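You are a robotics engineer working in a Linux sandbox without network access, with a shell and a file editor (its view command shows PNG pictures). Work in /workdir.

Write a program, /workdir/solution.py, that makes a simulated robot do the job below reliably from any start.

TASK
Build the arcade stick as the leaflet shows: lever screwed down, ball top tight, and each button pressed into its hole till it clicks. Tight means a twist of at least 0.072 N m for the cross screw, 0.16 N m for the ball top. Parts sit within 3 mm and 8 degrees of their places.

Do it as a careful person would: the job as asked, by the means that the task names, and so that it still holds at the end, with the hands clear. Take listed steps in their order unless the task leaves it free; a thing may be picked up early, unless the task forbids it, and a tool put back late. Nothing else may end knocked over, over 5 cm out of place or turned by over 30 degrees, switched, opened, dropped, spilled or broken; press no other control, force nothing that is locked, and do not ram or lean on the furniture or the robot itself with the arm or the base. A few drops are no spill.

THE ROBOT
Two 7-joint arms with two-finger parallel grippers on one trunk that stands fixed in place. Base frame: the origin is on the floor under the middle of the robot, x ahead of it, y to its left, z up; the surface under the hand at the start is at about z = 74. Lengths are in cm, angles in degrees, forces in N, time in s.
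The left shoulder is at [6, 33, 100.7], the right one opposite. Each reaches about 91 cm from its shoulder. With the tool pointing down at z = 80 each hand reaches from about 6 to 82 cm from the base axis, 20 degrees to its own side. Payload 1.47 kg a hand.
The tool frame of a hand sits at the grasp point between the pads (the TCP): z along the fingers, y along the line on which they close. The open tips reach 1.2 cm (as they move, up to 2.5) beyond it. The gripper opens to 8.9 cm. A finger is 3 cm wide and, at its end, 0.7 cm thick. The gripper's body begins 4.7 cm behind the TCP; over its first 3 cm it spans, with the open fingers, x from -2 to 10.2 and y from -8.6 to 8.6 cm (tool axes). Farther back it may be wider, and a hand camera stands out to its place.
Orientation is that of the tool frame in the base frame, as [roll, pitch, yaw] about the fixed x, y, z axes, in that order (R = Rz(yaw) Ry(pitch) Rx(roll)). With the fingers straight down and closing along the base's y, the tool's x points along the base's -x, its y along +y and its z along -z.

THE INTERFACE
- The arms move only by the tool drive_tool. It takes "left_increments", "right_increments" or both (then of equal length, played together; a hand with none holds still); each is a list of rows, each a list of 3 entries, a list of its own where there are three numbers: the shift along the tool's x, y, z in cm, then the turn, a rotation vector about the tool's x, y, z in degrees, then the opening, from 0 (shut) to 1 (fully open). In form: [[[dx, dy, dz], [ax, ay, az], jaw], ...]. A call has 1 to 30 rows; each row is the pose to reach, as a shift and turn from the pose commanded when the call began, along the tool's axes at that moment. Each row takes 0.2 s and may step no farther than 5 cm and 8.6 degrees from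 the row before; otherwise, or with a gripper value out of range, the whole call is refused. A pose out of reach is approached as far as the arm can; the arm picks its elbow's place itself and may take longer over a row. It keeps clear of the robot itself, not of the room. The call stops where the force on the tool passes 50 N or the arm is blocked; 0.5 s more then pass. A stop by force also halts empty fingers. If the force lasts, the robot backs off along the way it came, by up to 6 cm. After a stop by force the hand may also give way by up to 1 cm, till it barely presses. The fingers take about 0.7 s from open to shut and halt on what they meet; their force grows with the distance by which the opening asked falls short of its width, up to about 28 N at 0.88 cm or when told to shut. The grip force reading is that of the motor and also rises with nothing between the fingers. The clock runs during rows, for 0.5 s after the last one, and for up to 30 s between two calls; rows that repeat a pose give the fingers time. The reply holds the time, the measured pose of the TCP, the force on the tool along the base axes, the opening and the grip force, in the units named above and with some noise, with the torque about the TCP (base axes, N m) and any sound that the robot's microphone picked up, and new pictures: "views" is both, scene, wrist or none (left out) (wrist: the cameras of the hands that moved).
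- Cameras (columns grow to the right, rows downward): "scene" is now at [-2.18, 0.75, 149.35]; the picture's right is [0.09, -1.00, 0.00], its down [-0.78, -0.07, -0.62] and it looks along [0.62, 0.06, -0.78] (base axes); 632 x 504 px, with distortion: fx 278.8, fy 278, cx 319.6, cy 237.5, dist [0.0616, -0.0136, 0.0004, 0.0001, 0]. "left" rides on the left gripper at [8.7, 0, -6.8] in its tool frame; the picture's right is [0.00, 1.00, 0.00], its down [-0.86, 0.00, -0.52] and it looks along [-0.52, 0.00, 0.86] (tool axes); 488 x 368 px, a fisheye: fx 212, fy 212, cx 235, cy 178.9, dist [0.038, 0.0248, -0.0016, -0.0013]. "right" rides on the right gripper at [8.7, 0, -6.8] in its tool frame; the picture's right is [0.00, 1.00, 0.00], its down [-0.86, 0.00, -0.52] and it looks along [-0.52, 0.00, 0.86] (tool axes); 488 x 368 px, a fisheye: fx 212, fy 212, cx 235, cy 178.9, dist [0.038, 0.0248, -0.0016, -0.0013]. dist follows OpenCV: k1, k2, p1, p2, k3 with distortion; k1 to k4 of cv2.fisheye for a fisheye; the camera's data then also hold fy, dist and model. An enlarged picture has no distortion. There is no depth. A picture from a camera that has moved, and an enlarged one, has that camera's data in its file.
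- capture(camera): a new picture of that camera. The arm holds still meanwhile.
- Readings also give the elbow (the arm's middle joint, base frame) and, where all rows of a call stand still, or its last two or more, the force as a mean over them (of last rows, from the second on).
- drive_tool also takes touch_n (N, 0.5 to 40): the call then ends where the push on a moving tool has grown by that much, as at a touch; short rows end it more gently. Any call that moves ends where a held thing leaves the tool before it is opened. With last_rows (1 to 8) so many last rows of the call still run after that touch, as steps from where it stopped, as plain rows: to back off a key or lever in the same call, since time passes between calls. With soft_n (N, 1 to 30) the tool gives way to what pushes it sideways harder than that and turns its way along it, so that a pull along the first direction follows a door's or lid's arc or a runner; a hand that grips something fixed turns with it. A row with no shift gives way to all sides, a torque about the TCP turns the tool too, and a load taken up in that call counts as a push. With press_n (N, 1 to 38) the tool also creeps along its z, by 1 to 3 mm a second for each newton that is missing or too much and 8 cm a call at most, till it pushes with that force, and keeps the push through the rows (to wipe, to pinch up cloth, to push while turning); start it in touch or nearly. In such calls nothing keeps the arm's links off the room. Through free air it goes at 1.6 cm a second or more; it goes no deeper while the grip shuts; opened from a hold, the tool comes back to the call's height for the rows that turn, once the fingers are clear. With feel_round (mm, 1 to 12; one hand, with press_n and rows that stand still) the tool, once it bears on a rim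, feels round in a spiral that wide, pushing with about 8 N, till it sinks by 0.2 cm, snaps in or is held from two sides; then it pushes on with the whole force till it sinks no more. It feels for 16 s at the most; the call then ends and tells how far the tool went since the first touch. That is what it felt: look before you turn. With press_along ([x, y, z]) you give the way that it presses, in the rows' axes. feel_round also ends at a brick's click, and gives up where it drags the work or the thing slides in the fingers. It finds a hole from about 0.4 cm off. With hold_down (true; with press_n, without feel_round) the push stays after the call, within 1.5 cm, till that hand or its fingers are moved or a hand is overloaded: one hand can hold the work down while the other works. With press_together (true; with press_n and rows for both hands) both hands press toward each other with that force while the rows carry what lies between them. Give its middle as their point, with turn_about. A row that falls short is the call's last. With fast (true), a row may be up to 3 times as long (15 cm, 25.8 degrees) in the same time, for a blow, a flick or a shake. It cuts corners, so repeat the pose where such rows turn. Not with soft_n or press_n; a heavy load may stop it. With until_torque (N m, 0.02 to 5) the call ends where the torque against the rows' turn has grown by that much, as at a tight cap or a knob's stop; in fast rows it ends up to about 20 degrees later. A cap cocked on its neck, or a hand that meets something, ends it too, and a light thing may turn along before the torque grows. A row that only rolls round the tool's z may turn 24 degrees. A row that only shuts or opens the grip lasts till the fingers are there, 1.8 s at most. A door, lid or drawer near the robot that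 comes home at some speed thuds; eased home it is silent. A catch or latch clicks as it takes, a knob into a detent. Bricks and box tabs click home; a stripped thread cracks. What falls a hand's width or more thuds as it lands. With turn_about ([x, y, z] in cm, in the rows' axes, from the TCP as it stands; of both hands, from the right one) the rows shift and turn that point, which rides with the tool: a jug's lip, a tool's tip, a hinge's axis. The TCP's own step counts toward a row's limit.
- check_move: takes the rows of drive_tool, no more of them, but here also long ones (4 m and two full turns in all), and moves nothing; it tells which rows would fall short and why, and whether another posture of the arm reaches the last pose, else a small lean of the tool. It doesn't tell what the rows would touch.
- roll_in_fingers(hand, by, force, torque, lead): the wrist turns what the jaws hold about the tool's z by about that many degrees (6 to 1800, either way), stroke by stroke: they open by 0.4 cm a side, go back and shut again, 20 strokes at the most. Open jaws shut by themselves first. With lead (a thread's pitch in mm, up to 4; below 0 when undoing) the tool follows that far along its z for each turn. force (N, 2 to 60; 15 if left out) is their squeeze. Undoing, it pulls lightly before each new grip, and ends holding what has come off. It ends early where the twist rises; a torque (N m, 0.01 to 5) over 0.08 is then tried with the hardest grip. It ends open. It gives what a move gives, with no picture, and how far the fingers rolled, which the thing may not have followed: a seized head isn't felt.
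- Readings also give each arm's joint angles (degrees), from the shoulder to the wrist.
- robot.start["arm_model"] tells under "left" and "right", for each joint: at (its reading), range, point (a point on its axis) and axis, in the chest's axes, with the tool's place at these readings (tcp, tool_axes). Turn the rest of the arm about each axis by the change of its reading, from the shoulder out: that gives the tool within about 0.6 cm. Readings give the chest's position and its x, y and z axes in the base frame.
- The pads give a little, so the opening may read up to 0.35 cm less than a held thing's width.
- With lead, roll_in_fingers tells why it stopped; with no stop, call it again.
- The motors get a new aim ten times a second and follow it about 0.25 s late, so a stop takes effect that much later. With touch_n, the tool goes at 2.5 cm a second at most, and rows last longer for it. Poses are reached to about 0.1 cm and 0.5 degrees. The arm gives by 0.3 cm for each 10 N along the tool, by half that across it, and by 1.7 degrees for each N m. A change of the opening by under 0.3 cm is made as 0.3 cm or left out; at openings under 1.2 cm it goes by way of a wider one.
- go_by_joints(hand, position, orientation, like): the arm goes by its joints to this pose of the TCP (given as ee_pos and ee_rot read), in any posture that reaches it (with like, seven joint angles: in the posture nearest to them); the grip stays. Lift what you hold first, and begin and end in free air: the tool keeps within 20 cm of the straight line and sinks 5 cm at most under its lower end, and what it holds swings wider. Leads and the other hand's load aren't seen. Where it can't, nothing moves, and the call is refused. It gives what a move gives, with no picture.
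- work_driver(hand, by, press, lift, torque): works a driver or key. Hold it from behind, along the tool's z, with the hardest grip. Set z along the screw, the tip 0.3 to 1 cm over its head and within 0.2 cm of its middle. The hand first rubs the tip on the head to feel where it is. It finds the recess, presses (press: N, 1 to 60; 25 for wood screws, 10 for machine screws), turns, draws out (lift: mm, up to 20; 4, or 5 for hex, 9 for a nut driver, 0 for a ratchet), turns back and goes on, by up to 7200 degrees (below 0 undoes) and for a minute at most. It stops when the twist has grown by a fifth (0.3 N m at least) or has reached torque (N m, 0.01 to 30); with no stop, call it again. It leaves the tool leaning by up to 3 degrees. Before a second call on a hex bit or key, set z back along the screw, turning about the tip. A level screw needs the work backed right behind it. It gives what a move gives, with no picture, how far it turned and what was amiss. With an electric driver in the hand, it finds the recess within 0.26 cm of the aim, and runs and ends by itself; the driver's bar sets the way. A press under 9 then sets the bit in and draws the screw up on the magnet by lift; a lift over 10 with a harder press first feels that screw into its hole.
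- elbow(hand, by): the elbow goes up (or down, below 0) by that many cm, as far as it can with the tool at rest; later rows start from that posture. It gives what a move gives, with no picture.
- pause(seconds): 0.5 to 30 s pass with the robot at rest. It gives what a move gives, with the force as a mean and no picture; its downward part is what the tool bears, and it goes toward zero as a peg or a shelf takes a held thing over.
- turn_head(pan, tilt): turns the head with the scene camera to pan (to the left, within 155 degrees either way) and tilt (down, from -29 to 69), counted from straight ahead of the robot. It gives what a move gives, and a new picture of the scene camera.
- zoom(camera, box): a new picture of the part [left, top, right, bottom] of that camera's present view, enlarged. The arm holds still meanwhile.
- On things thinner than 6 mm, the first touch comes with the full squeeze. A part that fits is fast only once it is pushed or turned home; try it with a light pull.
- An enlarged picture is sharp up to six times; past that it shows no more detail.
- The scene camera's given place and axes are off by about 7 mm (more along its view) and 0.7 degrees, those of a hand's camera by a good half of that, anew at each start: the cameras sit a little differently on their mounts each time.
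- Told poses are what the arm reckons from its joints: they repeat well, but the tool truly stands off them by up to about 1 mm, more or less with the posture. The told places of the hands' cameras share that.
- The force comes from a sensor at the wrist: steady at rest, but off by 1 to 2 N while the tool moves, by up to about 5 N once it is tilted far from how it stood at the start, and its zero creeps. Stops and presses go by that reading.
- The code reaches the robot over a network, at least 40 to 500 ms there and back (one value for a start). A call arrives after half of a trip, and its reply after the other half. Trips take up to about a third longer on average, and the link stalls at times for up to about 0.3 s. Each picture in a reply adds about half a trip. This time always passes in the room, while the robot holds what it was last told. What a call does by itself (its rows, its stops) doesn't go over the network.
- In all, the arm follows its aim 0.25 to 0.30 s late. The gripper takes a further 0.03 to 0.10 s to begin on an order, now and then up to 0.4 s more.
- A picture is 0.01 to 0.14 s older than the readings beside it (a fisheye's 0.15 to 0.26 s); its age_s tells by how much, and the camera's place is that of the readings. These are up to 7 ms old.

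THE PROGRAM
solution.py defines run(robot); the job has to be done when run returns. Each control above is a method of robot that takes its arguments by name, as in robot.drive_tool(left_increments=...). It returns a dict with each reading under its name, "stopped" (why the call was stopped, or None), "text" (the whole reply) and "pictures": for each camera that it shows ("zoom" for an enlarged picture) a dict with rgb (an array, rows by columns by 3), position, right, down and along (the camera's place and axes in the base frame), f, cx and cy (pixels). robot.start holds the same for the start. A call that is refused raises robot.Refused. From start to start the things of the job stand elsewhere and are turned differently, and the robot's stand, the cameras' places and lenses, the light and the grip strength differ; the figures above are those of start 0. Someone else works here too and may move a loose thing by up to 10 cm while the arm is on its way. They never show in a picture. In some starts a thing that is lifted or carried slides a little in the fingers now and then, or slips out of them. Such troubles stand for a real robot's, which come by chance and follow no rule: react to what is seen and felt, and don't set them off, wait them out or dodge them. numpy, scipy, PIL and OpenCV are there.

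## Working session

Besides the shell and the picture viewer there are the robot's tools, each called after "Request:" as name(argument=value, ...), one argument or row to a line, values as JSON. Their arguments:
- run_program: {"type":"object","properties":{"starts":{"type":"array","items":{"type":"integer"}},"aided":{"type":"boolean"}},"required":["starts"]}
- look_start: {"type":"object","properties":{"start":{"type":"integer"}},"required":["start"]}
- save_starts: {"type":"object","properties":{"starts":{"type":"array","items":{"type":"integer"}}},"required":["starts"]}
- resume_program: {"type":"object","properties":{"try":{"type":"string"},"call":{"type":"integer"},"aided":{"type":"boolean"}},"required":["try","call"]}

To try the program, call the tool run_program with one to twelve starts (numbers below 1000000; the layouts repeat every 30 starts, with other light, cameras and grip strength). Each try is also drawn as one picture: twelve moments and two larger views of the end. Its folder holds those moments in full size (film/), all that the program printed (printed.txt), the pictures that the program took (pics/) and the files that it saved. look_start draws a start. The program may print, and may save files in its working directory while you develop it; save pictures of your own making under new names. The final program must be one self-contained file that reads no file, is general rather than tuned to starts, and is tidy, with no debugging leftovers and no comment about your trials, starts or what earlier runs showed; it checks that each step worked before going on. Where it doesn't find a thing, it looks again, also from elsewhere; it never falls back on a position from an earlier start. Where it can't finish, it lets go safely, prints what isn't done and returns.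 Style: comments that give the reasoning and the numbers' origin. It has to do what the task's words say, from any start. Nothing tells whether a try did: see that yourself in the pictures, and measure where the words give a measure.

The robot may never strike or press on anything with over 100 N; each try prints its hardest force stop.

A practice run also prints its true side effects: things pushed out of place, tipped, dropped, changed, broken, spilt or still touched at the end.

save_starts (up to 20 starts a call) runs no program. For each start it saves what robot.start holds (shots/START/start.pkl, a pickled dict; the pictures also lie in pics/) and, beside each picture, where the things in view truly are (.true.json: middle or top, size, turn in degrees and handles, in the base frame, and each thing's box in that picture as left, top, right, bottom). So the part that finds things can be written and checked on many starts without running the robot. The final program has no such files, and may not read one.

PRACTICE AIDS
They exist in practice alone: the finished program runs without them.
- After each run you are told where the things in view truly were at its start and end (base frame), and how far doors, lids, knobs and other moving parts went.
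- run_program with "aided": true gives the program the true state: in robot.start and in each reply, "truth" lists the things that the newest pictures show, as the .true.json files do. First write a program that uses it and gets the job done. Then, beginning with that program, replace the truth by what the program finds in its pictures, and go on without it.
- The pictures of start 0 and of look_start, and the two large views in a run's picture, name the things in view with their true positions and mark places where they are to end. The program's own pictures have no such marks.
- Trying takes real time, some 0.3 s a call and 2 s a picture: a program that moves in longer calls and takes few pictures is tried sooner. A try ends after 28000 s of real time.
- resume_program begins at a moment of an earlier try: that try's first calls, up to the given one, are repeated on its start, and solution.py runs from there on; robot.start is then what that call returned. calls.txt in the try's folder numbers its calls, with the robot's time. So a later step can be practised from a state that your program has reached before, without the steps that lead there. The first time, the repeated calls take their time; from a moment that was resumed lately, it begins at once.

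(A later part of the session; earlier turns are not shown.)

```bash
cd /workdir/dev && cat p3_parts.py && cat t_dev.py && cat extra.py fake.py dev.sh sum.py ed.py lib.py r.sh
```

```text
# ---------------------------------------------------------------- the parts
# All sizes were measured by fitting these outlines to close pictures from several sides.

# The case's frame lies in the middle of its top, with x from the lever's end to the buttons' end.
CASE_TOP = TABLE + 5.2
CASE_LENGTH, CASE_WIDTH = 29.0, 18.0
SQUARE_HOLE, SQUARE_SIDE = np.array([-8.0, 0, 0]), 3.48
SCREW_HOLES = [SQUARE_HOLE + [0, 3.4, 0], SQUARE_HOLE - [0, 3.4, 0]]
# The buttons in the leaflet's order (steps 6 to 8), each with its hole's place and radius.
BUTTON_HOLES = {name: (np.array([x, y, 0.0]), radius) for name, x, y, radius in (
    ('white', 3.2, 6.4, 1.2), ('grey', 7.7, 6.4, 1.2),
    ('red', 2.0, 0.4, 1.5), ('yellow', 6.0, 1.6, 1.5), ('green', 10.2, 1.6, 1.5),
    ('blue', 1.4, -4.0, 1.5), ('orange', 5.6, -2.8, 1.5), ('pink', 9.8, -2.8, 1.5))}


def case_solid(filled=()):
    """The case's top: the cream disc, and the dark holes that aren't `filled` yet."""
    disc = circle(np.array([-7.7, -0.05, 0]), 5.6, count=48)
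    holes = [circle(place, radius, count=20) for name, (place, radius) in BUTTON_HOLES.items() if name not in filled]
    if 'lever' not in filled:
        holes += [rectangle(SQUARE_HOLE, SQUARE_SIDE, SQUARE_SIDE, np.eye(3), 8)]
        holes += [circle(place, 0.25, count=10) for place in SCREW_HOLES]
    lines = np.vstack([disc] + holes)
    return Solid(lines=lines, rising=np.where(np.arange(len(lines)) < len(disc), -1, 1))


# The lever's frame lies under its foot, with y along the plate.
PLATE_TOP, PLATE_WIDTH, PLATE_LENGTH = 3.25, 4.4, 8.8
LEVER_HEIGHT = 7.4
PLATE_OUTLINE = np.vstack([rectangle(PLATE_TOP * UP, PLATE_WIDTH, PLATE_LENGTH, np.eye(3), 14)]
                          + [circle(np.array([0, y, PLATE_TOP]), 0.3, count=12) for y in (-3.4, 3.4)])
LEVER = Solid([(PLATE_TOP, 3.45, 0.9), (3.45, 6.35, 0.45), (6.35, LEVER_HEIGHT, 0.3)], [(3.45, 0.9), (6.35, 0.45)],
              [((-2.2, -4.4, 3.0), (2.2, 4.4, PLATE_TOP))], PLATE_OUTLINE)
PLATE_HOLE = Solid(lines=circle(np.zeros(3), 0.3, count=24), rising=1)

# A screw's frame lies under its head, with z from the tip to the head. Lying, it rests on the head's
# rim and on its tip, 80 degrees from upright.
SCREW_LENGTH, HEAD_RADIUS = 1.4, 0.448
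SCREW = Solid([(-1.27, 0, 0.236), (0, 0.28, HEAD_RADIUS), (0.28, 0.423, 0.368)],
              [(-1.295, 0.233), (0, HEAD_RADIUS), (0.28, HEAD_RADIUS), (0.423, 0.368), (0.423, 0.287)])


def tipped(yaw, tilt):
    """Axes of a part whose z leans by `tilt` toward the heading `yaw`."""
    return turn(yaw * UP) @ turn([0, tilt, 0])


# What the camera sees of the fully open fingers, in the tool frame: ends, outer and inner edges.
FINGER_OUTLINE = np.vstack([
    segment(*(np.array(edge) * [1, side, 1])[::-side], 5) for side in (1, -1) for edge in (
        ((1.5, 4.75, 1.0), (1.5, 5.2, 1.0)), ((1.5, 5.24, 0.9), (1.5, 5.24, -0.3)), ((-1.5, 4.48, -1.0), (-1.5, 4.48, 0.7)))])


def calibrate(hand, origin, axes, views):
    """Finds how a hand's camera sits on its mount, from `views` and pictures of the case with the hand turned.

    The case stays put and the fingers ride along, so whatever makes them seem out of place is the
    mount's error. Returns the case's pose as this arm reckons it.
    """
    camera, shoulder, solid, close = hand.camera, hand.arm.shoulder, case_solid(), []
    outward, distance = bearing(origin - shoulder), level_gap(origin, shoulder)
    for facing, height, lean in ((-140, 16, 0), (-70, 16, 0), (0, 16, 0), (0, 11, 25), (70, 16, 0), (140, 16, 0)):
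        # Beyond 60 cm the hand stays nearer and tips outward, so that it can turn and still see the case.
        back = max(distance - 60, 0)
        position = origin + height * UP - back * heading(outward) - 0.2 * lean * heading(outward)
        tool = turn(-1.8 * back * heading(outward + 90)) @ tool_axes(outward + facing, lean)
        if hand.travel(position, tool):
            close.append(camera.look(origin, 14))
    if len(close) < 3:
        raise Failed(f'the {hand.name} hand cannot look at the case from enough sides')
    found = [search(view, solid, [(origin, turn(a * UP) @ axes) for a in range(-6, 7, 2)], 3, 0.15) for view in close]
    origin = np.median([place for _, place, _ in found], 0)
    yaw = bearing(np.mean([turned[:, 0] for _, _, turned in found], 0))
    views = close + views

    def shape(values, view, details=False):
        view.correct(values[:6])
        place = at_height(values[6:8], CASE_TOP) + values[9:].reshape(-1, 3)[views.index(view)]
        outline, seen, rising = solid.outline(place, turn(values[8] * UP), view, True)
        fingers = FINGER_OUTLINE @ view.tool[1].T + [view.tool[0], np.zeros(3)]
        outline, always = np.vstack([outline, fingers]), np.ones(len(fingers), bool)
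        return (outline, np.r_[seen, always], np.r_[rising, always]) if details else outline

    # The mount is off by about 0.4 degrees and 0.4 cm, and each posture by 0.4 mm, by the robot's description.
    values, share = fit(views, shape, np.r_[np.zeros(6), origin[:2], yaw, np.zeros(3 * len(views))],
                        [0.5] * 3 + [0.4] * 3 + [1, 1, 2] + [0.04] * 3 * len(views), (1.0, 0.7, 0.4, 0.3, 0.2, 0.1))
    if share < 0.5:
        raise Failed(f'the {hand.name} camera could not be matched to the case')
    camera.error = values[:6]
    for view in views:
        view.correct(camera.error)
    return at_height(values[6:8], CASE_TOP), turn(values[8] * UP)


def mirrored(count, *edges):
    """Straight edges, each with its mirror images in x and y."""
    return np.vstack([segment(*np.array(edge) * [x, y, 1], count) for x in (-1, 1) for y in (-1, 1) for edge in edges])


# The driver's frame lies at its tip, which stands 0.6 above the table in the block. Its bar lies along y.
DRIVER_TIP, DRIVER_LENGTH, DRIVER_SIDE = TABLE + 0.6, 22.1, 4.2
DRIVER_CROSS = np.vstack([segment(*(np.array([(x, -0.12 * side, DRIVER_LENGTH) for x in (0.12, 0.6)]) @ turn(a * UP))[::side], 4)
                          for a in (0, 90, 180, 270) for side in (-1, 1)])       # painted white on its top
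DRIVER_TOP = rectangle(21.65 * UP, 4.12, 4.12, np.eye(3), 10)
DRIVER_SIDES = mirrored(10, ((2.08, 1.6, 12), (2.08, 1.6, 17)))
DRIVER_CHIN = mirrored(8, ((0.7, 1.91, 11.4), (1.4, 1.91, 11.4)))       # the lower edge of its body
DRIVER_BIT = mirrored(4, ((0.02, 0, 0), (0.3, 0, 0.85)), ((0.3, 0, 0.85), (0.3, 0, 2.4)), ((0.34, 0, 2.8), (0.34, 0, 4.2)))


def driver_solid(*outlines):
    return Solid(boxes=[((-2.0, -1.55, 11.4), (2.0, 1.55, 21.6))], lines=np.vstack(outlines),
                 rising=np.concatenate([np.full(len(lines), -(lines is DRIVER_CROSS)) for lines in outlines]))


# The washer's frame lies in the middle of its upper face; on its peg that is 3 above the table.
WASHER_RADIUS, WASHER_TOP = 1.9, TABLE + 3.0
WASHER = Solid(rounds=[(0, WASHER_RADIUS, 0.01), (-0.2, WASHER_RADIUS, -0.01)], rising=1)


# The ball's frame lies in its middle; its hole is in a flat, 1.6 down its z.
BALL_RADIUS, BALL_FLAT = 1.75, 1.6


class Ball:
    """The ball top's outline: that of a sphere about its frame's origin."""

    @staticmethod
    def outline(origin, axes, view, details=False):
        distance = np.linalg.norm(view.eye - origin)
        toward = (view.eye - origin) / distance
        across = unit(np.cross(view.axes[:, 1], toward))
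        outline = circle(origin + toward * BALL_RADIUS ** 2 / distance,
                         BALL_RADIUS * math.sqrt(1 - (BALL_RADIUS / distance) ** 2),
                         np.array([across, np.cross(toward, across), toward]).T, 48)
        return (outline, ~behind_hand(view, outline[:, 0]), 0) if details else outline


# A button's frame lies under its foot. Both sizes have the same profile, counted from their hole's radius.
FLANGE_BOTTOM, FLANGE_BEYOND, BUTTON_HEIGHT = 2.415, 0.176, 3.155


def button_solid(hole):
    body, flange, cap = hole - 0.015, hole + FLANGE_BEYOND, hole - 0.25
    return Solid([(0.41, FLANGE_BOTTOM, body), (FLANGE_BOTTOM, 2.66, flange), (2.66, 2.99, cap)],
                 [(FLANGE_BOTTOM, flange), (2.79, hole - 0.2)],
                 rounds=[(0, body, -0.41), (2.785, flange, 0.13), (BUTTON_HEIGHT, cap, 0.17)])


# ================= dev instrumentation (never in the final file)
import pickle, time, traceback, os, functools
np.set_printoptions(precision=2, suppress=True, linewidth=170)
TRUTH = {}; DEV = dict(n=0, calls=0, bench=None, clock=0, last=None, t0=time.time())
TN = {'case':'arcade stick case','block':'tool block','rack':'screw holder','washer':'dust washer','lever':'joystick lever','ball':'ball top','driver':'electric cross screwdriver',**{n:n+' push button' for n in BUTTON_HOLES}}
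TC = {'case':(0.15,0,-2.6),'block':(0,0,3.5),'rack':(0,0,1.65),'washer':(0,0,-.1),'lever':(0,0,3.7),'ball':(0,0,0),'driver':(0,0,15.3),**{n:(0,0,1.57) for n in BUTTON_HOLES},**{n:(0,0,-.48) for n in SCREWS}}
def note(reply):
    t = reply.get('truth') or []
    t = t['things'] if isinstance(t, dict) else t
    for x in t:
        if x['name'] != 'cross screw': TRUTH[x['name']] = x
    if t: TRUTH['screws'] = [x for x in t if x['name'] == 'cross screw'] or TRUTH.get('screws', [])
    DEV['clock'] = reply.get('clock', DEV['clock'])
    return reply
def err(name, o, A):
    c = o + A @ TC[name]
    x = min(TRUTH.get('screws', []), key=lambda s: np.linalg.norm(c - s['centre']), default=None) if name in SCREWS else TRUTH.get(TN[name])
    if not x: return f'at {c}'
    s = f"err {c - x['centre']} tilt {math.degrees(math.acos(min(1, A[2,2]))):.1f}/{x.get('tilt')}"
    if name == 'driver' and 'electric cross screwdriver shaft' in TRUTH and level_gap(TRUTH['electric cross screwdriver shaft']['pivot'], x['centre']) < 2: s += f" tip {o - TRUTH['electric cross screwdriver shaft']['pivot']}"
    if KINDS[name].period and name not in SCREWS: s += f" yaw {wrap(bearing(A[:,0]) - x['yaw'], KINDS[name].period):.1f}"
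    return s
_print = print
def log(*a):
    with open('log.txt', 'a') as f: _print(f"[{DEV['calls']} {DEV['clock']:.0f}s]", *a, file=f)
def print(*a):
    log(*a); text = ' '.join(map(str, a)); _print(text[:90] if 'Traceback' not in text else text[-500:])
    if text.startswith('Setback'):
        DEV['setbacks'] = DEV.get('setbacks', 0) + 1
        if DEV['setbacks'] >= MOST_SETBACKS: raise SystemExit
MOST_SETBACKS = 3
class Spy:
    def __init__(self, robot): self._r = robot; self.start = robot.start; self.Refused = robot.Refused
    def __getattr__(self, k):
        f = getattr(self._r, k)
        def g(**kw):
            try: r = note(f(**kw))
            except self.Refused as e: log('REFUSED', k, e, kw if k == 'go_by_joints' else '', [h.joints for h in DEV['bench'].hands]); raise
            DEV['calls'] += 1
            st = r.get('stopped')
            if k in ('work_driver', 'roll_in_fingers'): log(k, '|', st, '|', r.get('heard'), r.get('turned'), '|', [l for l in r['text'].split('\n') if not l.startswith(('clock','left_','right_','chest','head','heard','stopped','turned'))])
            elif r.get('heard') or (st and 'as much as was asked' not in st): log('!!', k, st, r.get('heard'))
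            return r
        return g
_settle = settle
def settle(views, solid, origin, axes, *a, **k):
    r = _settle(views, solid, origin, axes, *a, **k); DEV['last'] = (views, solid, r, origin); return r
def mark(tag):
    views, solid, (o, A, q), o0 = DEV['last']
    for v in views[:2]:
        im = np.ascontiguousarray(v.rgb.astype(np.uint8)[:, :, ::-1]); out, seen, _ = solid.outline(o, A, v, True)
        for p in v.project(out[seen, 0]):
            if np.abs(p).max() < 5000: cv2.circle(im, tuple(np.round(p * 16).astype(int)), 14, (0, 255, 0), -1, cv2.LINE_AA, 4)
        DEV['n'] += 1; name = f"{DEV['n']:03d}_{tag.replace(' ', '')}"
        cv2.imwrite(f'm{name}.jpg', im)
        d = dict(v.__dict__); d['rgb'] = d['rgb'].astype(np.uint8)
        pickle.dump((d, o, A, o0, dict(TRUTH)), open(f'v{name}.pkl', 'wb'))
    return f"#{DEV['n']} q {q:.2f}"
def after(owner, fname, fn):
    f = getattr(owner, fname) if owner else globals()[fname]
    @functools.wraps(f)
    def g(*a, **k):
        r = None
        try:
            r = f(*a, **k); return r
        finally:
            try: fn(r, *a, **k)
            except Exception as e: print('log error', fname, repr(e))
    setattr(owner, fname, g) if owner else globals().__setitem__(fname, g)
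after(Bench, 'sight', lambda r, b, h, n, *a, **k: log(' sight', h.name[0], n, mark('sight_' + n), err(n, *DEV['last'][2][:2])))
after(Bench, 'sight_held', lambda r, b, h: log(' held', h.held.name, mark('held_' + h.held.name), 'hold', h.held.origin + h.held.axes @ h.held.grip.point, 'z', h.held.axes[:, 2], err(h.held.name, *DEV['last'][2][:2])))
after(Bench, 'seen_seated', lambda r, b, h, n: log(' seat', n, r, 'h', round(DEV['last'][2][0][2] - b.seat(n)[0][2], 2), mark('seat_' + n), err(n, *DEV['last'][2][:2])))
after(Bench, 'inspect', lambda r, b, n, p, *a, **k: log(' inspect', n, p, r, mark('inspect_' + n), err(n, *DEV['last'][2][:2])))
after(Bench, 'circle_ball', lambda r, b: log(' circle', r, err('ball', *b.poses['ball']), round(bearing(b.poses['ball'][1][:, 2]))))
def _surveyed(r, b):
    bad = []
    for n in KINDS:
        x = TRUTH.get(TN.get(n))
        if n not in b.poses: bad.append(n + ' MISSING')
        elif x and level_gap(b.poses[n][0], x['centre']) > .7: bad.append(n + ' ' + err(n, *b.poses[n]))
    log(' survey', bad)
after(Bench, 'survey', _surveyed)
after(None, 'close_on', lambda r, b, n, g, h, lean, k: log(' grip', n, h.name[0], 'lean', lean, 'reach', round(level_gap(h.position, h.arm.shoulder)), 'w', h.width, 'at', h.position))
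after(None, 'plan_slide', lambda r, b: log(' slide', r))
after(None, 'set_down', lambda r, b, h, t: log(' set down', h.position))
after(Hand, 'lower', lambda r, h, p, A, **k: (r or h.held) and log('  lower', 'touch' if r else 'free', 'off', h.position - p, 'F', h.force))
def _rested(r, h):
    if not r:
        log(' REST FAILED', h.name, h.joints, h.position)
        pickle.dump((h.name, h.joints, h.position, h.axes, h.width, h.opening, {k: [b.__dict__ for b in v] for k, v in h.room.items()}), open(f"rest{DEV['calls']}.pkl", 'wb'))
after(Hand, 'rest', _rested)
_persist = persist
def persist(bench, step, *a):
    DEV['bench'] = bench
    log('STEP', step.__name__, *a, f"(real {time.time() - DEV['t0']:.0f})")
    state = dict(poses=bench.poses, room={k: [b.__dict__ for b in v] for k, v in bench.room.items() if k == 'leaflet'}, placed=bench.placed, surveys=bench.surveys, calls=DEV['calls'],
                 hands=[(h.opening, h.camera.error, h.camera.mount, h.held and (h.held.name, h.held.origin, h.held.axes)) for h in bench.hands],
                 start={k: v for k, v in bench.robot.start.items() if k in ('arm_model', 'chest position')},
                 lens={k: {a: (b if a != 'rgb' else np.zeros(b.shape[:2] + (0,))) for a, b in p.items()} for k, p in bench.robot.start['pictures'].items()})
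    DEV['step'] = DEV.get('step', -1) + 1
    pickle.dump(state, open(f"s{DEV['step']:02d}.pkl", 'wb'))
    if DEV['step'] < RESUME[0]: return
    if DEV['step'] >= STOP_AT: raise SystemExit
    return _persist(bench, step, *a)
RESUME = (0, None); STOP_AT = 99
_run = run; _init = Bench.__init__
def _revive(self, robot):
    st = RESUME[1]
    if st:
        now = robot.pause(seconds=.5); robot.start = {**now, **st['start'], 'pictures': st['lens']}; DEV['calls'] = st['calls'] + 1
    _init(self, robot)
    if st:
        self.placed, self.surveys = st['placed'], st['surveys']
        for n, p in st['poses'].items(): self.put(n, *p)
        self.room['leaflet'] = [Block.__new__(Block) for d in st['room']['leaflet']]
        for b, d in zip(self.room['leaflet'], st['room']['leaflet']): b.__dict__.update(d)
        for h, (op, e, m, held) in zip(self.hands, st['hands']):
            h.opening, h.camera.error, h.camera.mount = op, e, m
            h.held = held and Held(held[0], FITTING_GRIPS[held[0]], *held[1:], 0)
Bench.__init__ = _revive
def run(robot):
    note(robot.start)
    try: _run(Spy(robot))
    except SystemExit: pass
    except Exception: print(traceback.format_exc())
    log('END', f"real {time.time() - DEV['t0']:.0f}")

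MOST_SETBACKS = 6
def t_fetch(bench, name):
    user = bench.nearer_hand(bench.middle(name))
    hand = fetch(bench, name, resting_places(bench, name, user, 0))
    bench.sight_held(hand)
    set_down(bench, hand, resting_places(bench, name, hand, 0))
    bench.sight(hand, name)
    log('RESULT', name, TRUTH[TN[name]])
def t_lay(bench, name, goal):
    user = bench.nearer_hand(bench.middle(name))
    if not turn_over(bench, name, user, 85):
        shunt(bench, name, user); log('LAY', turn_over(bench, name, user, 85))
    if goal == 180:
        log('FLIP', carry_over(bench, name, turning_grip(name, 85), resting_places(bench, name, user, 180, drop=1.1)))
    log('LAID', TRUTH[TN[name]])
def t_lose(bench):
    for n in ('blue', 'white', 'grey'): bench.forget(n)
    bench.survey()
def _run(robot):
    bench = Bench(robot)
    for step in [(Bench.survey,), (t_fetch, 'ball'), (t_lay, 'blue', 85), (t_lay, 'white', 180), (t_lay, 'grey', 85), (t_lose,), (t_fetch, 'blue'), (t_fetch, 'white'), (t_fetch, 'grey')]:
        persist(bench, *step)
from lib import *
class FakeRobot:
    Refused=KeyError
    def __init__(s,run):
        st=pickle.load(open(sorted(glob.glob(f'/workdir/runs/{run}*/s[0-9]*.pkl'))[0],'rb'))
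        s.start=pickle.load(open(sorted(glob.glob('/workdir/shots/*/start.pkl'))[0],'rb')); s.start.update(st['start'])
def bench_at(run,step):
    st=pickle.load(open(glob.glob(f'/workdir/runs/{run}*/s{step:02d}.pkl')[0],'rb')); b=Bench(FakeRobot(run))
    b.placed=st['placed']
    for n,p in st['poses'].items(): b.put(n,*p)
    b.room['leaflet']=blocks(st['room']['leaflet']); return b
def blocks(ds):
    out=[]
    for d in ds: x=Block.__new__(Block); x.__dict__.update(d); out.append(x)
    return out
def setpose(h,p,A,j=None):
    h.position,h.axes=p,A; h.joints=h.arm.upright_postures(p[None],A[None])[0][0] if j is None else j
def why(h,position,axes):
    posture=h.arm.upright_postures(position[None],axes[None])[0][0]; goal=h.arm.polar(position,axes,posture[6])
    print('from',h.arm.polar(h.position,h.axes,h.joints[6]),'to',goal,posture)
    for corners in h.routes(goal):
        path=h.sample(corners); P,A=h.arm.poses(path[None]); j=h.joints[None]; msg='ok'
        width,load=(h.width,h.held.spheres()) if h.held else (h.opening,NOTHING); low=(99,)
        for k in range(len(path)):
            j,short=h.arm.solve(j,P[:,k],A[:,k],2)
            if short[0]>=.3 or not ((j>h.arm.low+1)&(j<h.arm.high-1)).all(): msg=f'IK at {k} short {short[0]:.2f} {j[0].round()}'; break
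            low=min(low,(round(float(np.minimum(*h.clearances(j,width,load))[0]),1),k))
        else:
            if h.arm.strained(j)[0]: msg=f'strained {j[0].round()}'
        print('  ',len(path),corners[2,1:3].round(),msg,low)
#!/bin/bash
# dev.sh [run_dir step [stop]] -> solution.py with instrumentation; prints the call to resume from
cd /workdir/dev; cat p?_*.py t_dev.py > /workdir/solution.py
if [ -n "$1" ]; then python3 - "$@" <<'P'
import sys,pickle,base64,glob
d=glob.glob(f'/workdir/runs/{sys.argv[1]}*')[0]; k=int(sys.argv[2]); b=open(f'{d}/s{k:02d}.pkl','rb').read()
open('/workdir/solution.py','a').write(f"import base64\nRESUME=({k},pickle.loads(base64.b64decode({base64.b64encode(b)!r})))\nSTOP_AT={sys.argv[3] if len(sys.argv)>3 else 99}\n")
print(d,'call',pickle.loads(b)['calls'])
P
fi
[ -f extra.py ] && cat extra.py >> /workdir/solution.py
python3 undef.py /workdir/solution.py; echo built
import sys,glob,re,collections
import numpy as np
Q=collections.defaultdict(list); 
for d in sorted(glob.glob(f'/workdir/runs/{sys.argv[1]}*')):
    L=open(d+'/log.txt').read().split('\n'); out=[]; step=''; tries=0
    def flush():
        if tries>2 or (tries>1 and 'drive' in step): out.append(f'{step}x{tries}')
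    for l in L:
        m=re.search(r'STEP (\S+) ?(.*?) ?\(real',l)
        if m: flush(); step=m[1]+(':'+m[2].split()[0] if m[2] else ''); tries=-1 if 'set_screw_in' in l else 0
        if ' held ' in l and '#' in l: tries+=1
        m=re.search(r'\] +(sight [lr]|held|seat|inspect) ((?:first |second )?\w+) .*?#\d+ q (\S+)',l)
        if m:
            n=m[2]; n='screw' if 'screw' in n or n in('first','second') else 'button' if n.split()[0] in 'white grey red yellow green blue orange pink'.split() else n
            Q[m[1].split()[0]+' '+n].append(float(m[3]))
        if re.search(r'Setback|REFUSED|REST FAILED|Traceback|Not done|is built|MISSING|survey \[.[a-z]',l) or ('!!' in l and 'None snap' not in l): flush(); tries=0; out.append('\n   '+l[:150])
    print(d.split('/')[-1],L[-2],' '.join(out))
if len(sys.argv)>2:
    for k,v in sorted(Q.items()): print(f'{k}: n{len(v)} {np.sort(v)[:3]} med {np.median(v):.2f}',end=' | ')
def sub(f,a,b,n=1):
    s=open(f).read(); assert s.count(a)>=1,(f,a); open(f,'w').write(s.replace(a,b) if n==0 else s.replace(a,b,n))
def between(f,a,b,new):
    s=open(f).read(); i=s.index(a); j=s.index(b,i) if b else len(s); open(f,'w').write(s[:i]+new+s[j:])
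import pickle, sys, glob, os
_src=''.join(open('/workdir/dev/'+f).read() for f in sorted(os.listdir('/workdir/dev')) if f[0]=='p' and f[1].isdigit() and f.endswith('.py'))
exec(compile(_src,'parts','exec'))
from mont import mont
np.set_printoptions(precision=3,suppress=True,linewidth=170)
def draw(view,outline,seen=None,im=None,col=(0,255,0)):
    im=np.ascontiguousarray(view.rgb.astype(np.uint8)[:,:,::-1]) if im is None else im
    u=view.project(outline[:,0] if outline.ndim==3 else outline)
    for k,p in enumerate(u):
        if np.abs(p).max()<5000 and (seen is None or seen[k]): cv2.circle(im,tuple(np.round(p*16).astype(int)),12,col,-1,cv2.LINE_AA,4)
    return im
def loadview(f):
    d,*rest=pickle.load(open(f,'rb')); return (mkview(d),*rest)
def mkview(d):
    v=View.__new__(View); v.floor=0; v.__dict__.update(d); v.rgb=v.rgb.astype(np.float32); v.load=d.get('load',NOTHING); return v
def bgr(v): return np.ascontiguousarray(np.clip(v.rgb,0,255).astype(np.uint8)[:,:,::-1])
def grid(ims,cols,h,out):
    ims=[cv2.resize(i,(round(i.shape[1]*h/i.shape[0]),h),interpolation=cv2.INTER_AREA) for i in ims]
    w=max(i.shape[1] for i in ims); rows=-(-len(ims)//cols); o=np.zeros((rows*h,cols*w,3),np.uint8)
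    for k,i in enumerate(ims): o[k//cols*h:k//cols*h+h,k%cols*w:k%cols*w+i.shape[1]]=i
    cv2.imwrite(out,o)
#!/bin/bash
# run a snippet from stdin with lib loaded
cd /workdir/dev; (echo "from lib import *"; cat) > _snip.py; python3 _snip.py
```

```bash
cd /workdir/dev && cat p4_find.py
```

```text
# ---------------------------------------------------------------- finding things on the table

class Kind:
    """How one kind of thing looks from above, and what room it takes.

    As it is first found, its frame lies at height `z`. `flat` is its clearest outline, which lies
    in one level plane; `probe` are points in that plane that have its `colour`. It looks the same
    again when turned by `period` degrees (0 for a round thing). Upright it fills `prisms` (x, y, top,
    length, width, radius); carried or tipped over it lies within `spheres` (x, y, z, radius). A loose
    part can lie in each of `rests`, given as {tilt: height of its frame}; the first is how it is needed.
    """

    def __init__(self, solid, z, flat, probe, colour, period, prisms, spheres=NOTHING, rests=()):
        self.solid, self.z, self.flat, self.probe = solid, z, flat, probe[:, 0]
        self.colour, self.period, self.prisms, self.spheres = np.array(colour), period, prisms, np.array(spheres)
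        self.size, self.rests = np.linalg.norm(flat[:, 0, :2], axis=1).max(), dict(rests)
        self.middle = flat[0, 0, 2] * UP
        self.centre = self.spheres[:, :3].mean(0) if len(spheres) else self.middle

    def nearest_rest(self, axes):
        return min(self.rests, key=lambda tilt: abs(tilt - tilt_of(axes)), default=0)

    def resting(self, floor, yaw, tilt):
        """Its pose when it lies on the point `floor`."""
        axes = tipped(yaw, tilt)
        return floor + self.rests[tilt] * UP - axes @ self.centre * [1, 1, 0], axes

    def blocks(self, origin, axes):
        if axes[2, 2] < 0.9:
            centres = origin + self.spheres[:, :3] @ axes.T
            return [Block(centre, centre[2] + radius, radius=radius) for centre, radius in zip(centres, self.spheres[:, 3])]
        return [Block(origin + axes @ [x, y, 0], origin[2] + top, length, width, bearing(axes[:, 0]), radius)
                for x, y, top, length, width, radius in self.prisms]


def ring(z, radius, count=24):
    return circle(z * UP, radius, count=count)


def button_kind(name, colour):
    hole = BUTTON_HOLES[name][1]
    flat = np.vstack([ring(3.0, hole + 0.145), ring(3.0, hole - 0.25)])
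    return Kind(button_solid(hole), TABLE, flat, ring(3.0, 0.6, 8), colour, 0,
                [(0, 0, BUTTON_HEIGHT, 0, 0, hole + FLANGE_BEYOND)], [(0, 0, z, hole + 0.2) for z in (1.0, 2.2)],
                {0: 0, 85: hole - 0.05, 180: BUTTON_HEIGHT})


def wooden_kind(length, width, top, colour, extras):
    flat = rectangle(top * UP, length, width, np.eye(3), 16)
    probe = rectangle(top * UP, length - 1.5, width - 1.2, np.eye(3), 4)
    return Kind(Solid(lines=flat), TABLE, flat, probe, colour, 180, [(0, 0, top, length, width, 0)] + extras)


# Colours are logarithms of ratios to the table's: brightness, red over green, blue over green.
BUTTON_COLOURS = dict(white=(0.45, 0.02, -0.02), grey=(-0.1, 0, 0), red=(-0.45, 1.05, 0.02),
                      yellow=(0, 0.16, -1.1), green=(-0.3, -0.6, -0.5), blue=(-0.25, -0.4, 0.5),
                      orange=(-0.15, 0.55, -0.72), pink=(0.24, 0.42, 0.17))
BLOCK_HEIGHT, RACK_HEIGHT, RACK_PEGS = 7.0, 1.6, (-6, -1.4)
SCREWS = ('first screw', 'second screw')
KINDS = {
    'case': Kind(case_solid(), CASE_TOP, case_solid().lines[::2], circle(SQUARE_HOLE, 4.5, count=8), (0.38, 0.04, -0.2),
                 360, [(0, 0, 0, CASE_LENGTH, CASE_WIDTH, 0)]),
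    'driver': Kind(driver_solid(DRIVER_TOP, DRIVER_CROSS, DRIVER_SIDES, DRIVER_CHIN), DRIVER_TIP,
                   np.vstack([DRIVER_TOP, DRIVER_CROSS]), ring(21.8, 1.3, 8), (-0.42, -0.63, -0.43), 90,
                   [(0, 0, DRIVER_LENGTH, DRIVER_SIDE, DRIVER_SIDE, 0), (0, 0, 11, 1.2, 6.8, 0)],
                   [(0, 0, z, 0.6) for z in (0.5, 2, 3.5, 5, 6.5)] + [(0, 0, 8.5, 1.6), (0, 0, 11.5, 3.5), (0, 0, 15, 3)]),
    'block': wooden_kind(10.5, 7, BLOCK_HEIGHT, (-0.16, 0.18, -0.35), []),
    'rack': wooden_kind(16, 5, RACK_HEIGHT, (-0.05, 0.15, -0.22), [(x, 0, 3.3, 0, 0, 0.5) for x in RACK_PEGS]),
    'washer': Kind(WASHER, WASHER_TOP, ring(0, WASHER_RADIUS), ring(0, 1.2, 8), (-0.75, 0, 0), 0,
                   [(0, 0, 0, 0, 0, WASHER_RADIUS)], [(*point, 0.6) for point in ring(-0.1, 1.35, 8)[:, 0]], {0: 0.2}),
    'lever': Kind(LEVER, TABLE, np.vstack([PLATE_OUTLINE, ring(PLATE_TOP, 0.9, 16)]), ring(PLATE_TOP, 0.7, 8),
                  (-0.65, 0, 0), 180, [(0, 0, PLATE_TOP, PLATE_WIDTH, PLATE_LENGTH, 0), (0, 0, LEVER_HEIGHT, 0, 0, 0.5)],
                  [(0, 0, 1.7, 2.5), (0, 0, 6.4, 1.1)] + [(x, y, 3.1, 1.4) for x in (-1.2, 1.2) for y in (-3.4, 3.4)],
                  {0: 0}),
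    **{name: button_kind(name, colour) for name, colour in BUTTON_COLOURS.items()},
    'ball': Kind(Ball, TABLE + 1.66, ring(0, BALL_RADIUS + 0.05), ring(0, 1.1, 8), (-0.62, 1.2, 0.04), 0,
                 [(0, 0, BALL_RADIUS, 0, 0, BALL_RADIUS)], [(0, 0, 0, BALL_RADIUS)], dict.fromkeys(range(0, 181, 5), 1.66)),
    **{name: Kind(SCREW, TABLE + 0.45, ring(-0.48, 1.0), ring(0, 0.1), (0, 0, 0), 360,
                  [(0, 0, 0.45, 0, 0, HEAD_RADIUS)], [(0, 0, 0.1, 0.55), (0, 0, -0.9, 0.55)], {80: 0.45, 180: 0.42})
       for name in SCREWS}}


def tints(view):
    """Each pixel's colour against the table's, which fills most of any wide view."""
    logs = np.log(view.rgb + 10)
    red, green, blue = np.moveaxis(logs - np.median(logs[::8, ::8], (0, 1)), 2, 0)
    return np.dstack([(red + green + blue) / 3, red - green, blue - green]).astype(np.float32)


def likeness(tint, colour):
    """How well tints match a colour, from 0 to 1. Gloss takes up to two fifths off a colour's strength."""
    spread = np.r_[0.18, 0.1, 0.1] + 0.25 * np.abs([min(colour[0], 0), colour[1], colour[2]])
    return np.exp(-0.5 * (((tint - colour) / spread) ** 2).sum(-1)).astype(np.float32)


def uncovered(view, blocks, margin):
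    """A picture that is 1 where none of these blocks, grown by `margin`, is in the way, else 0."""
    free = np.ones(view.rgb.shape[:2], np.float32)
    for block in blocks:
        out = circle(np.zeros(3), 1.0, count=16)[:, 0, :2]
        rim = block.centre[:2] + (np.sign(out) * block.half + out * (block.radius + margin)) @ block.axes.T
        corners = np.vstack([np.c_[rim, np.full(len(rim), z)] for z in (TABLE, block.top + margin)])
        if ((corners - view.eye) @ view.axes[:, 2]).min() > 1:
            cv2.fillConvexPoly(free, cv2.convexHull(view.project(corners).astype(np.int32)), 0)
    return free


# The part of the table that the arms can work on.
WORK_LOW, WORK_HIGH = np.array([24.0, -68.0]), np.array([98.0, 68.0])


def level_grid(view, z, grain, low, high):
    """Points of a level plane, between `low` and `high`, as far as the view may show them."""
    rows, columns = view.rgb.shape[:2]
    corners = view.on_plane([(0, 0), (columns, 0), (0, rows), (columns, rows)], z)[:, :2]
    low, high = np.maximum(low, corners.min(0)), np.minimum(high, corners.max(0))
    x, y = np.meshgrid(*(np.arange(a, b, grain) for a, b in zip(low, high)), indexing='ij')
    return np.dstack([x, y, np.full_like(x, z)])


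def sweep(view, kind, others, low, high):
    """Slides and turns a kind's flat outline over a view. Returns the three best poses, as (origin, axes)."""
    grain = 0.15 if kind.size < 3 else 0.3
    points = level_grid(view, kind.z + kind.flat[0, 0, 2], grain, low - kind.size, high + kind.size)
    if min(points.shape[:2]) < 8:
        return []
    pixels = view.project(points)
    free = view.colours(pixels, uncovered(view, others, 0)) * view.shows(pixels)
    border = math.ceil(kind.size / grain) + 1
    edges = np.pad(edge_maps(view.colours(pixels), 1.0) * free, ((0, 0), (border, border), (border, border)))
    alike = np.pad(likeness(view.colours(pixels, tints(view)), kind.colour) * free, border)
    rows, columns = free.shape

    def mean_at(images, offsets):
        starts = np.round(offsets[:, :2] / grain).astype(int) + border
        return sum(image[r:r + rows, c:c + columns] for image, (r, c) in zip(images, starts)) / len(starts)

    yaws = np.arange(0, max(kind.period, 1), 2 * math.degrees(grain / kind.size))
    best, best_yaw = np.zeros(free.shape), np.zeros(free.shape)
    for yaw in yaws:
        axes = turn(yaw * UP)
        flat = kind.flat @ axes.T
        ways = np.round(np.arctan2(-flat[:, 1, 1], flat[:, 1, 0]) * EDGE_WAYS / np.pi).astype(int) % EDGE_WAYS
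        score = mean_at([edges[way] for way in ways], flat[:, 0]) * np.sqrt(mean_at([alike] * len(kind.probe), kind.probe @ axes.T))
        best_yaw[score > best] = yaw
        best = np.maximum(best, score)
    best *= ((points[..., :2] >= low) & (points[..., :2] <= high)).all(-1)
    poses = []
    while len(poses) < 3 and best.max() > 0.08:
        peak = np.unravel_index(best.argmax(), best.shape)
        poses.append((at_height(points[peak], kind.z), turn(best_yaw[peak] * UP)))
        best[np.linalg.norm(points - points[peak], axis=2) < 2.5] = 0
    return poses


def sightings(views, kind, others, low=WORK_LOW, high=WORK_HIGH):
    """Where the views may show a thing of this kind: (score, origin, axes), best first."""
    found = []
    for view in views:
        tint = tints(view)
        for origin, axes in sweep(view, kind, others, low, high):
            turns = (-4, -2, -1, 0, 1, 2, 4) if kind.period else (0,)
            score, origin, axes = search(view, kind.solid, [(origin, turn(a * UP) @ axes) for a in turns], 0.6, 0.1)
            origin, axes, share = settle([view], kind.solid, origin, axes, 0.2 * LEVEL, [UP] if kind.period else [], (0.15,))
            colours = view.colours(view.project(origin + kind.probe @ axes.T)[None], tint)
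            found.append((score * share * math.sqrt(likeness(colours, kind.colour).mean()), origin, axes))
    return sorted(found, key=lambda item: -item[0])


# The leaflet is an A3 sheet that leans back by 27 degrees. Its frame lies in the middle of its lower edge.
LEAFLET_AXES = turn([63, 0, 0])
LEAFLET = Solid(lines=rectangle(14.85 * LEAFLET_AXES[:, 1], 42, 29.7, LEAFLET_AXES, 24), rising=-1)


def leaflet_blocks(origin, axes):
    """Steps that enclose the sheet and the stand behind it, with 1 cm to spare for the error of its pose."""
    steps = np.linspace(0, 29.7, 9)[:, None] * LEAFLET_AXES[:, 1]
    return [Block(origin + axes[:, 1] * (front[1] + 20) / 2, TABLE + top[2], 42, 20 - front[1], bearing(axes[:, 0]), 1.0)
            for front, top in zip(steps[:-1], steps[1:])]


def find_leaflet(overview, views):
    """The leaflet's pose: roughly from the head camera, which sees all of it, then from the hands' views."""
    poses = [(np.array([x, y, TABLE]), turn(yaw * UP))
             for x in range(72, 100, 8) for y in range(-40, 41, 8) for yaw in range(-120, -59, 3)]
    _, origin, axes = search(overview, LEAFLET, poses, 4, 0.4)
    origin, axes, _ = settle([overview], LEAFLET, origin, axes, LEVEL, [2 * UP], (0.8, 0.4))
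    poses = [(origin, turn(a * UP) @ axes) for a in (-1, 0, 1)]
    _, place, turned = max((search(view, LEAFLET, poses, 3, 0.15) for view in views), key=lambda item: item[0])
    # The hands see its lower edge only, which tells how far off it stands but not how far to the side.
    return settle(views, LEAFLET, origin + (place - origin) @ axes[:, 1] * axes[:, 1], turned,
                  2 * LEVEL, [2 * UP], (2.5, 1.0, 0.5))[:2]


def specks(views, kind, blocks, floor, near):
    """Places where a thing of this kind, however it lies, may stand out from a bare level surface.

    The clearest come first, and among them those close to any of the places `near`.
    """
    found, size = [], 1.0 if kind.solid is SCREW else 2.5
    for view in views:
        points = level_grid(view, floor + 0.35 * size, 0.1 * size, WORK_LOW, WORK_HIGH)
        if min(points.shape[:2]) < 30:
            continue
        pixels = view.project(points)
        tint = view.colours(pixels, tints(view))
        free = view.colours(pixels, uncovered(view, blocks, 0.45)) * view.shows(pixels, 6)
        # A median over three times the size keeps shadows and edges, and wipes the thing out.
        plain = (cv2.medianBlur(np.clip(128 + 100 * tint, 0, 255).astype(np.uint8), 31).astype(np.float32) - 128) / 100
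        odd = np.abs(tint - plain)[..., 0] if kind.solid is SCREW else np.linalg.norm(tint - plain, axis=2)
        alike = 1 if kind.solid is SCREW else likeness(tint, kind.colour)      # a screw only mirrors other things
        strength = cv2.GaussianBlur(odd * alike * free, (0, 0), 3.5)
        bare = (odd * alike < 0.1) & ((np.abs(tint) < [0.5, 0.08, 0.08]).all(2) | (floor > TABLE))
        round_about = np.round(circle(np.zeros(3), 16, count=16)[:, 0, :2]).astype(int)
        for peak in np.argwhere((strength == ndimage.maximum_filter(strength, 15)) & (strength > 0.03)):
            rows, columns = np.clip(peak + round_about, 0, np.array(free.shape) - 1).T
            line = strength[rows, columns].reshape(2, -1).min(0).max()     # an edge goes on to both sides
            merit, place = (strength[tuple(peak)] - line) * bare[rows, columns].mean() ** (2 / size), points[tuple(peak)]
            if merit > 0.06 / size and not behind_hand(view, place + ring(0, size, 8)[:, 0]).any():
                found.append((merit / (10 + min((level_gap(place, other) for other in near), default=0)), place))
    return [place for _, place in sorted(found, key=lambda item: -item[0])]


def screw_matches(view, poses):
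    """For each pose of a screw, how well its silhouette matches a close view, and its origin where that is best.

    A screw mirrors the table, so its edges are faint; but it is full of fine detail, and the table has none.
    """
    place = poses[0][0]
    scale, light = view.scale(place), np.log(view.rgb.mean(2) + 25)
    fine, coarse = (cv2.GaussianBlur(light, (0, 0), size * scale) for size in (0.02, 0.06))
    detail = cv2.GaussianBlur(np.abs(fine - coarse), (0, 0), 0.05 * scale)
    shrink = 25 / scale         # 25 pixels to the cm are enough
    busy = cv2.resize(detail / (detail + 0.012), None, fx=shrink, fy=shrink, interpolation=cv2.INTER_AREA)
    rims = [np.vstack([ring(z, radius + 0.08, 16)[:, 0] for z in (bottom - 0.08, top + 0.08)])
            for bottom, top, radius in SCREW.cylinders]
    for origin, axes in poses:
        middle = origin + axes @ KINDS[SCREWS[0]].centre
        pattern = np.zeros((71, 71), np.float32)
        for rim in rims:
            pixels = 35 + shrink * (view.project(origin + rim @ axes.T) - view.project(middle))
            cv2.fillConvexPoly(pattern, cv2.convexHull(np.round(pixels).astype(np.int32)), 1)
        scores = cv2.matchTemplate(cv2.copyMakeBorder(busy, *[15] * 4, cv2.BORDER_REPLICATE),
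                                   cv2.GaussianBlur(pattern, (0, 0), 1), cv2.TM_CCOEFF_NORMED)
        _, score, _, corner = cv2.minMaxLoc(scores)
        yield score, origin + view.on_plane((np.add(corner, 35 - 15) + 0.5) / shrink - 0.5, middle[2]) - middle, axes


def driver_by_cross(view, origin, axes, across):
    """The origin of a held driver that may have slid: where the arms of its cross are lighter than the gaps."""
    star = np.array([(0.55 if angle % 90 else 0.4) * heading(angle) + DRIVER_LENGTH * UP for angle in range(0, 360, 45)])
    places = origin + np.array([aside * across + up * UP for aside in (-0.08, 0, 0.08) for up in np.arange(-2.5, 1.5, 0.03)])
    red = view.colours(view.project(places[:, None] + star @ axes.T))[..., 0]
    return places[(red[:, ::2].min(1) - red[:, 1::2].max(1)).argmax()]


def ball_axes(looks):
    """How the ball lies, from views of it with its middle in each. If no hole shows, that must be underneath."""
    axes = np.array([tipped(yaw, tilt) for tilt in range(30, 180, 3)
                     for yaw in np.arange(0, 360, 3 / math.sin(math.radians(tilt)))])
    inside, around = (np.einsum('nab,kb->nka', axes, ring(-BALL_FLAT, radius, 8)[:, 0]) for radius in (0.17, 0.55))
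    darkness, weights = [], []
    for view, middle in looks:
        dark, light = (np.log(view.colours(view.project(middle + points))[..., 0] + 10) for points in (inside, around))
        darkness.append(np.percentile(light, 25, axis=1) - dark.mean(1))
        # A view counts by how squarely it would face the hole.
        weights.append(np.clip((unit(middle + inside[:, 0] - view.eye) * axes[:, :, 2]).sum(1) - 0.2, 0, 0.5))
    score = (np.array(darkness) * weights).sum(0) / (np.sum(weights, 0) + 0.05)
    return axes[score.argmax()] if score.max() > 0.22 else np.eye(3)      # the hole gives 0.4 or more, gloss under 0.1
```

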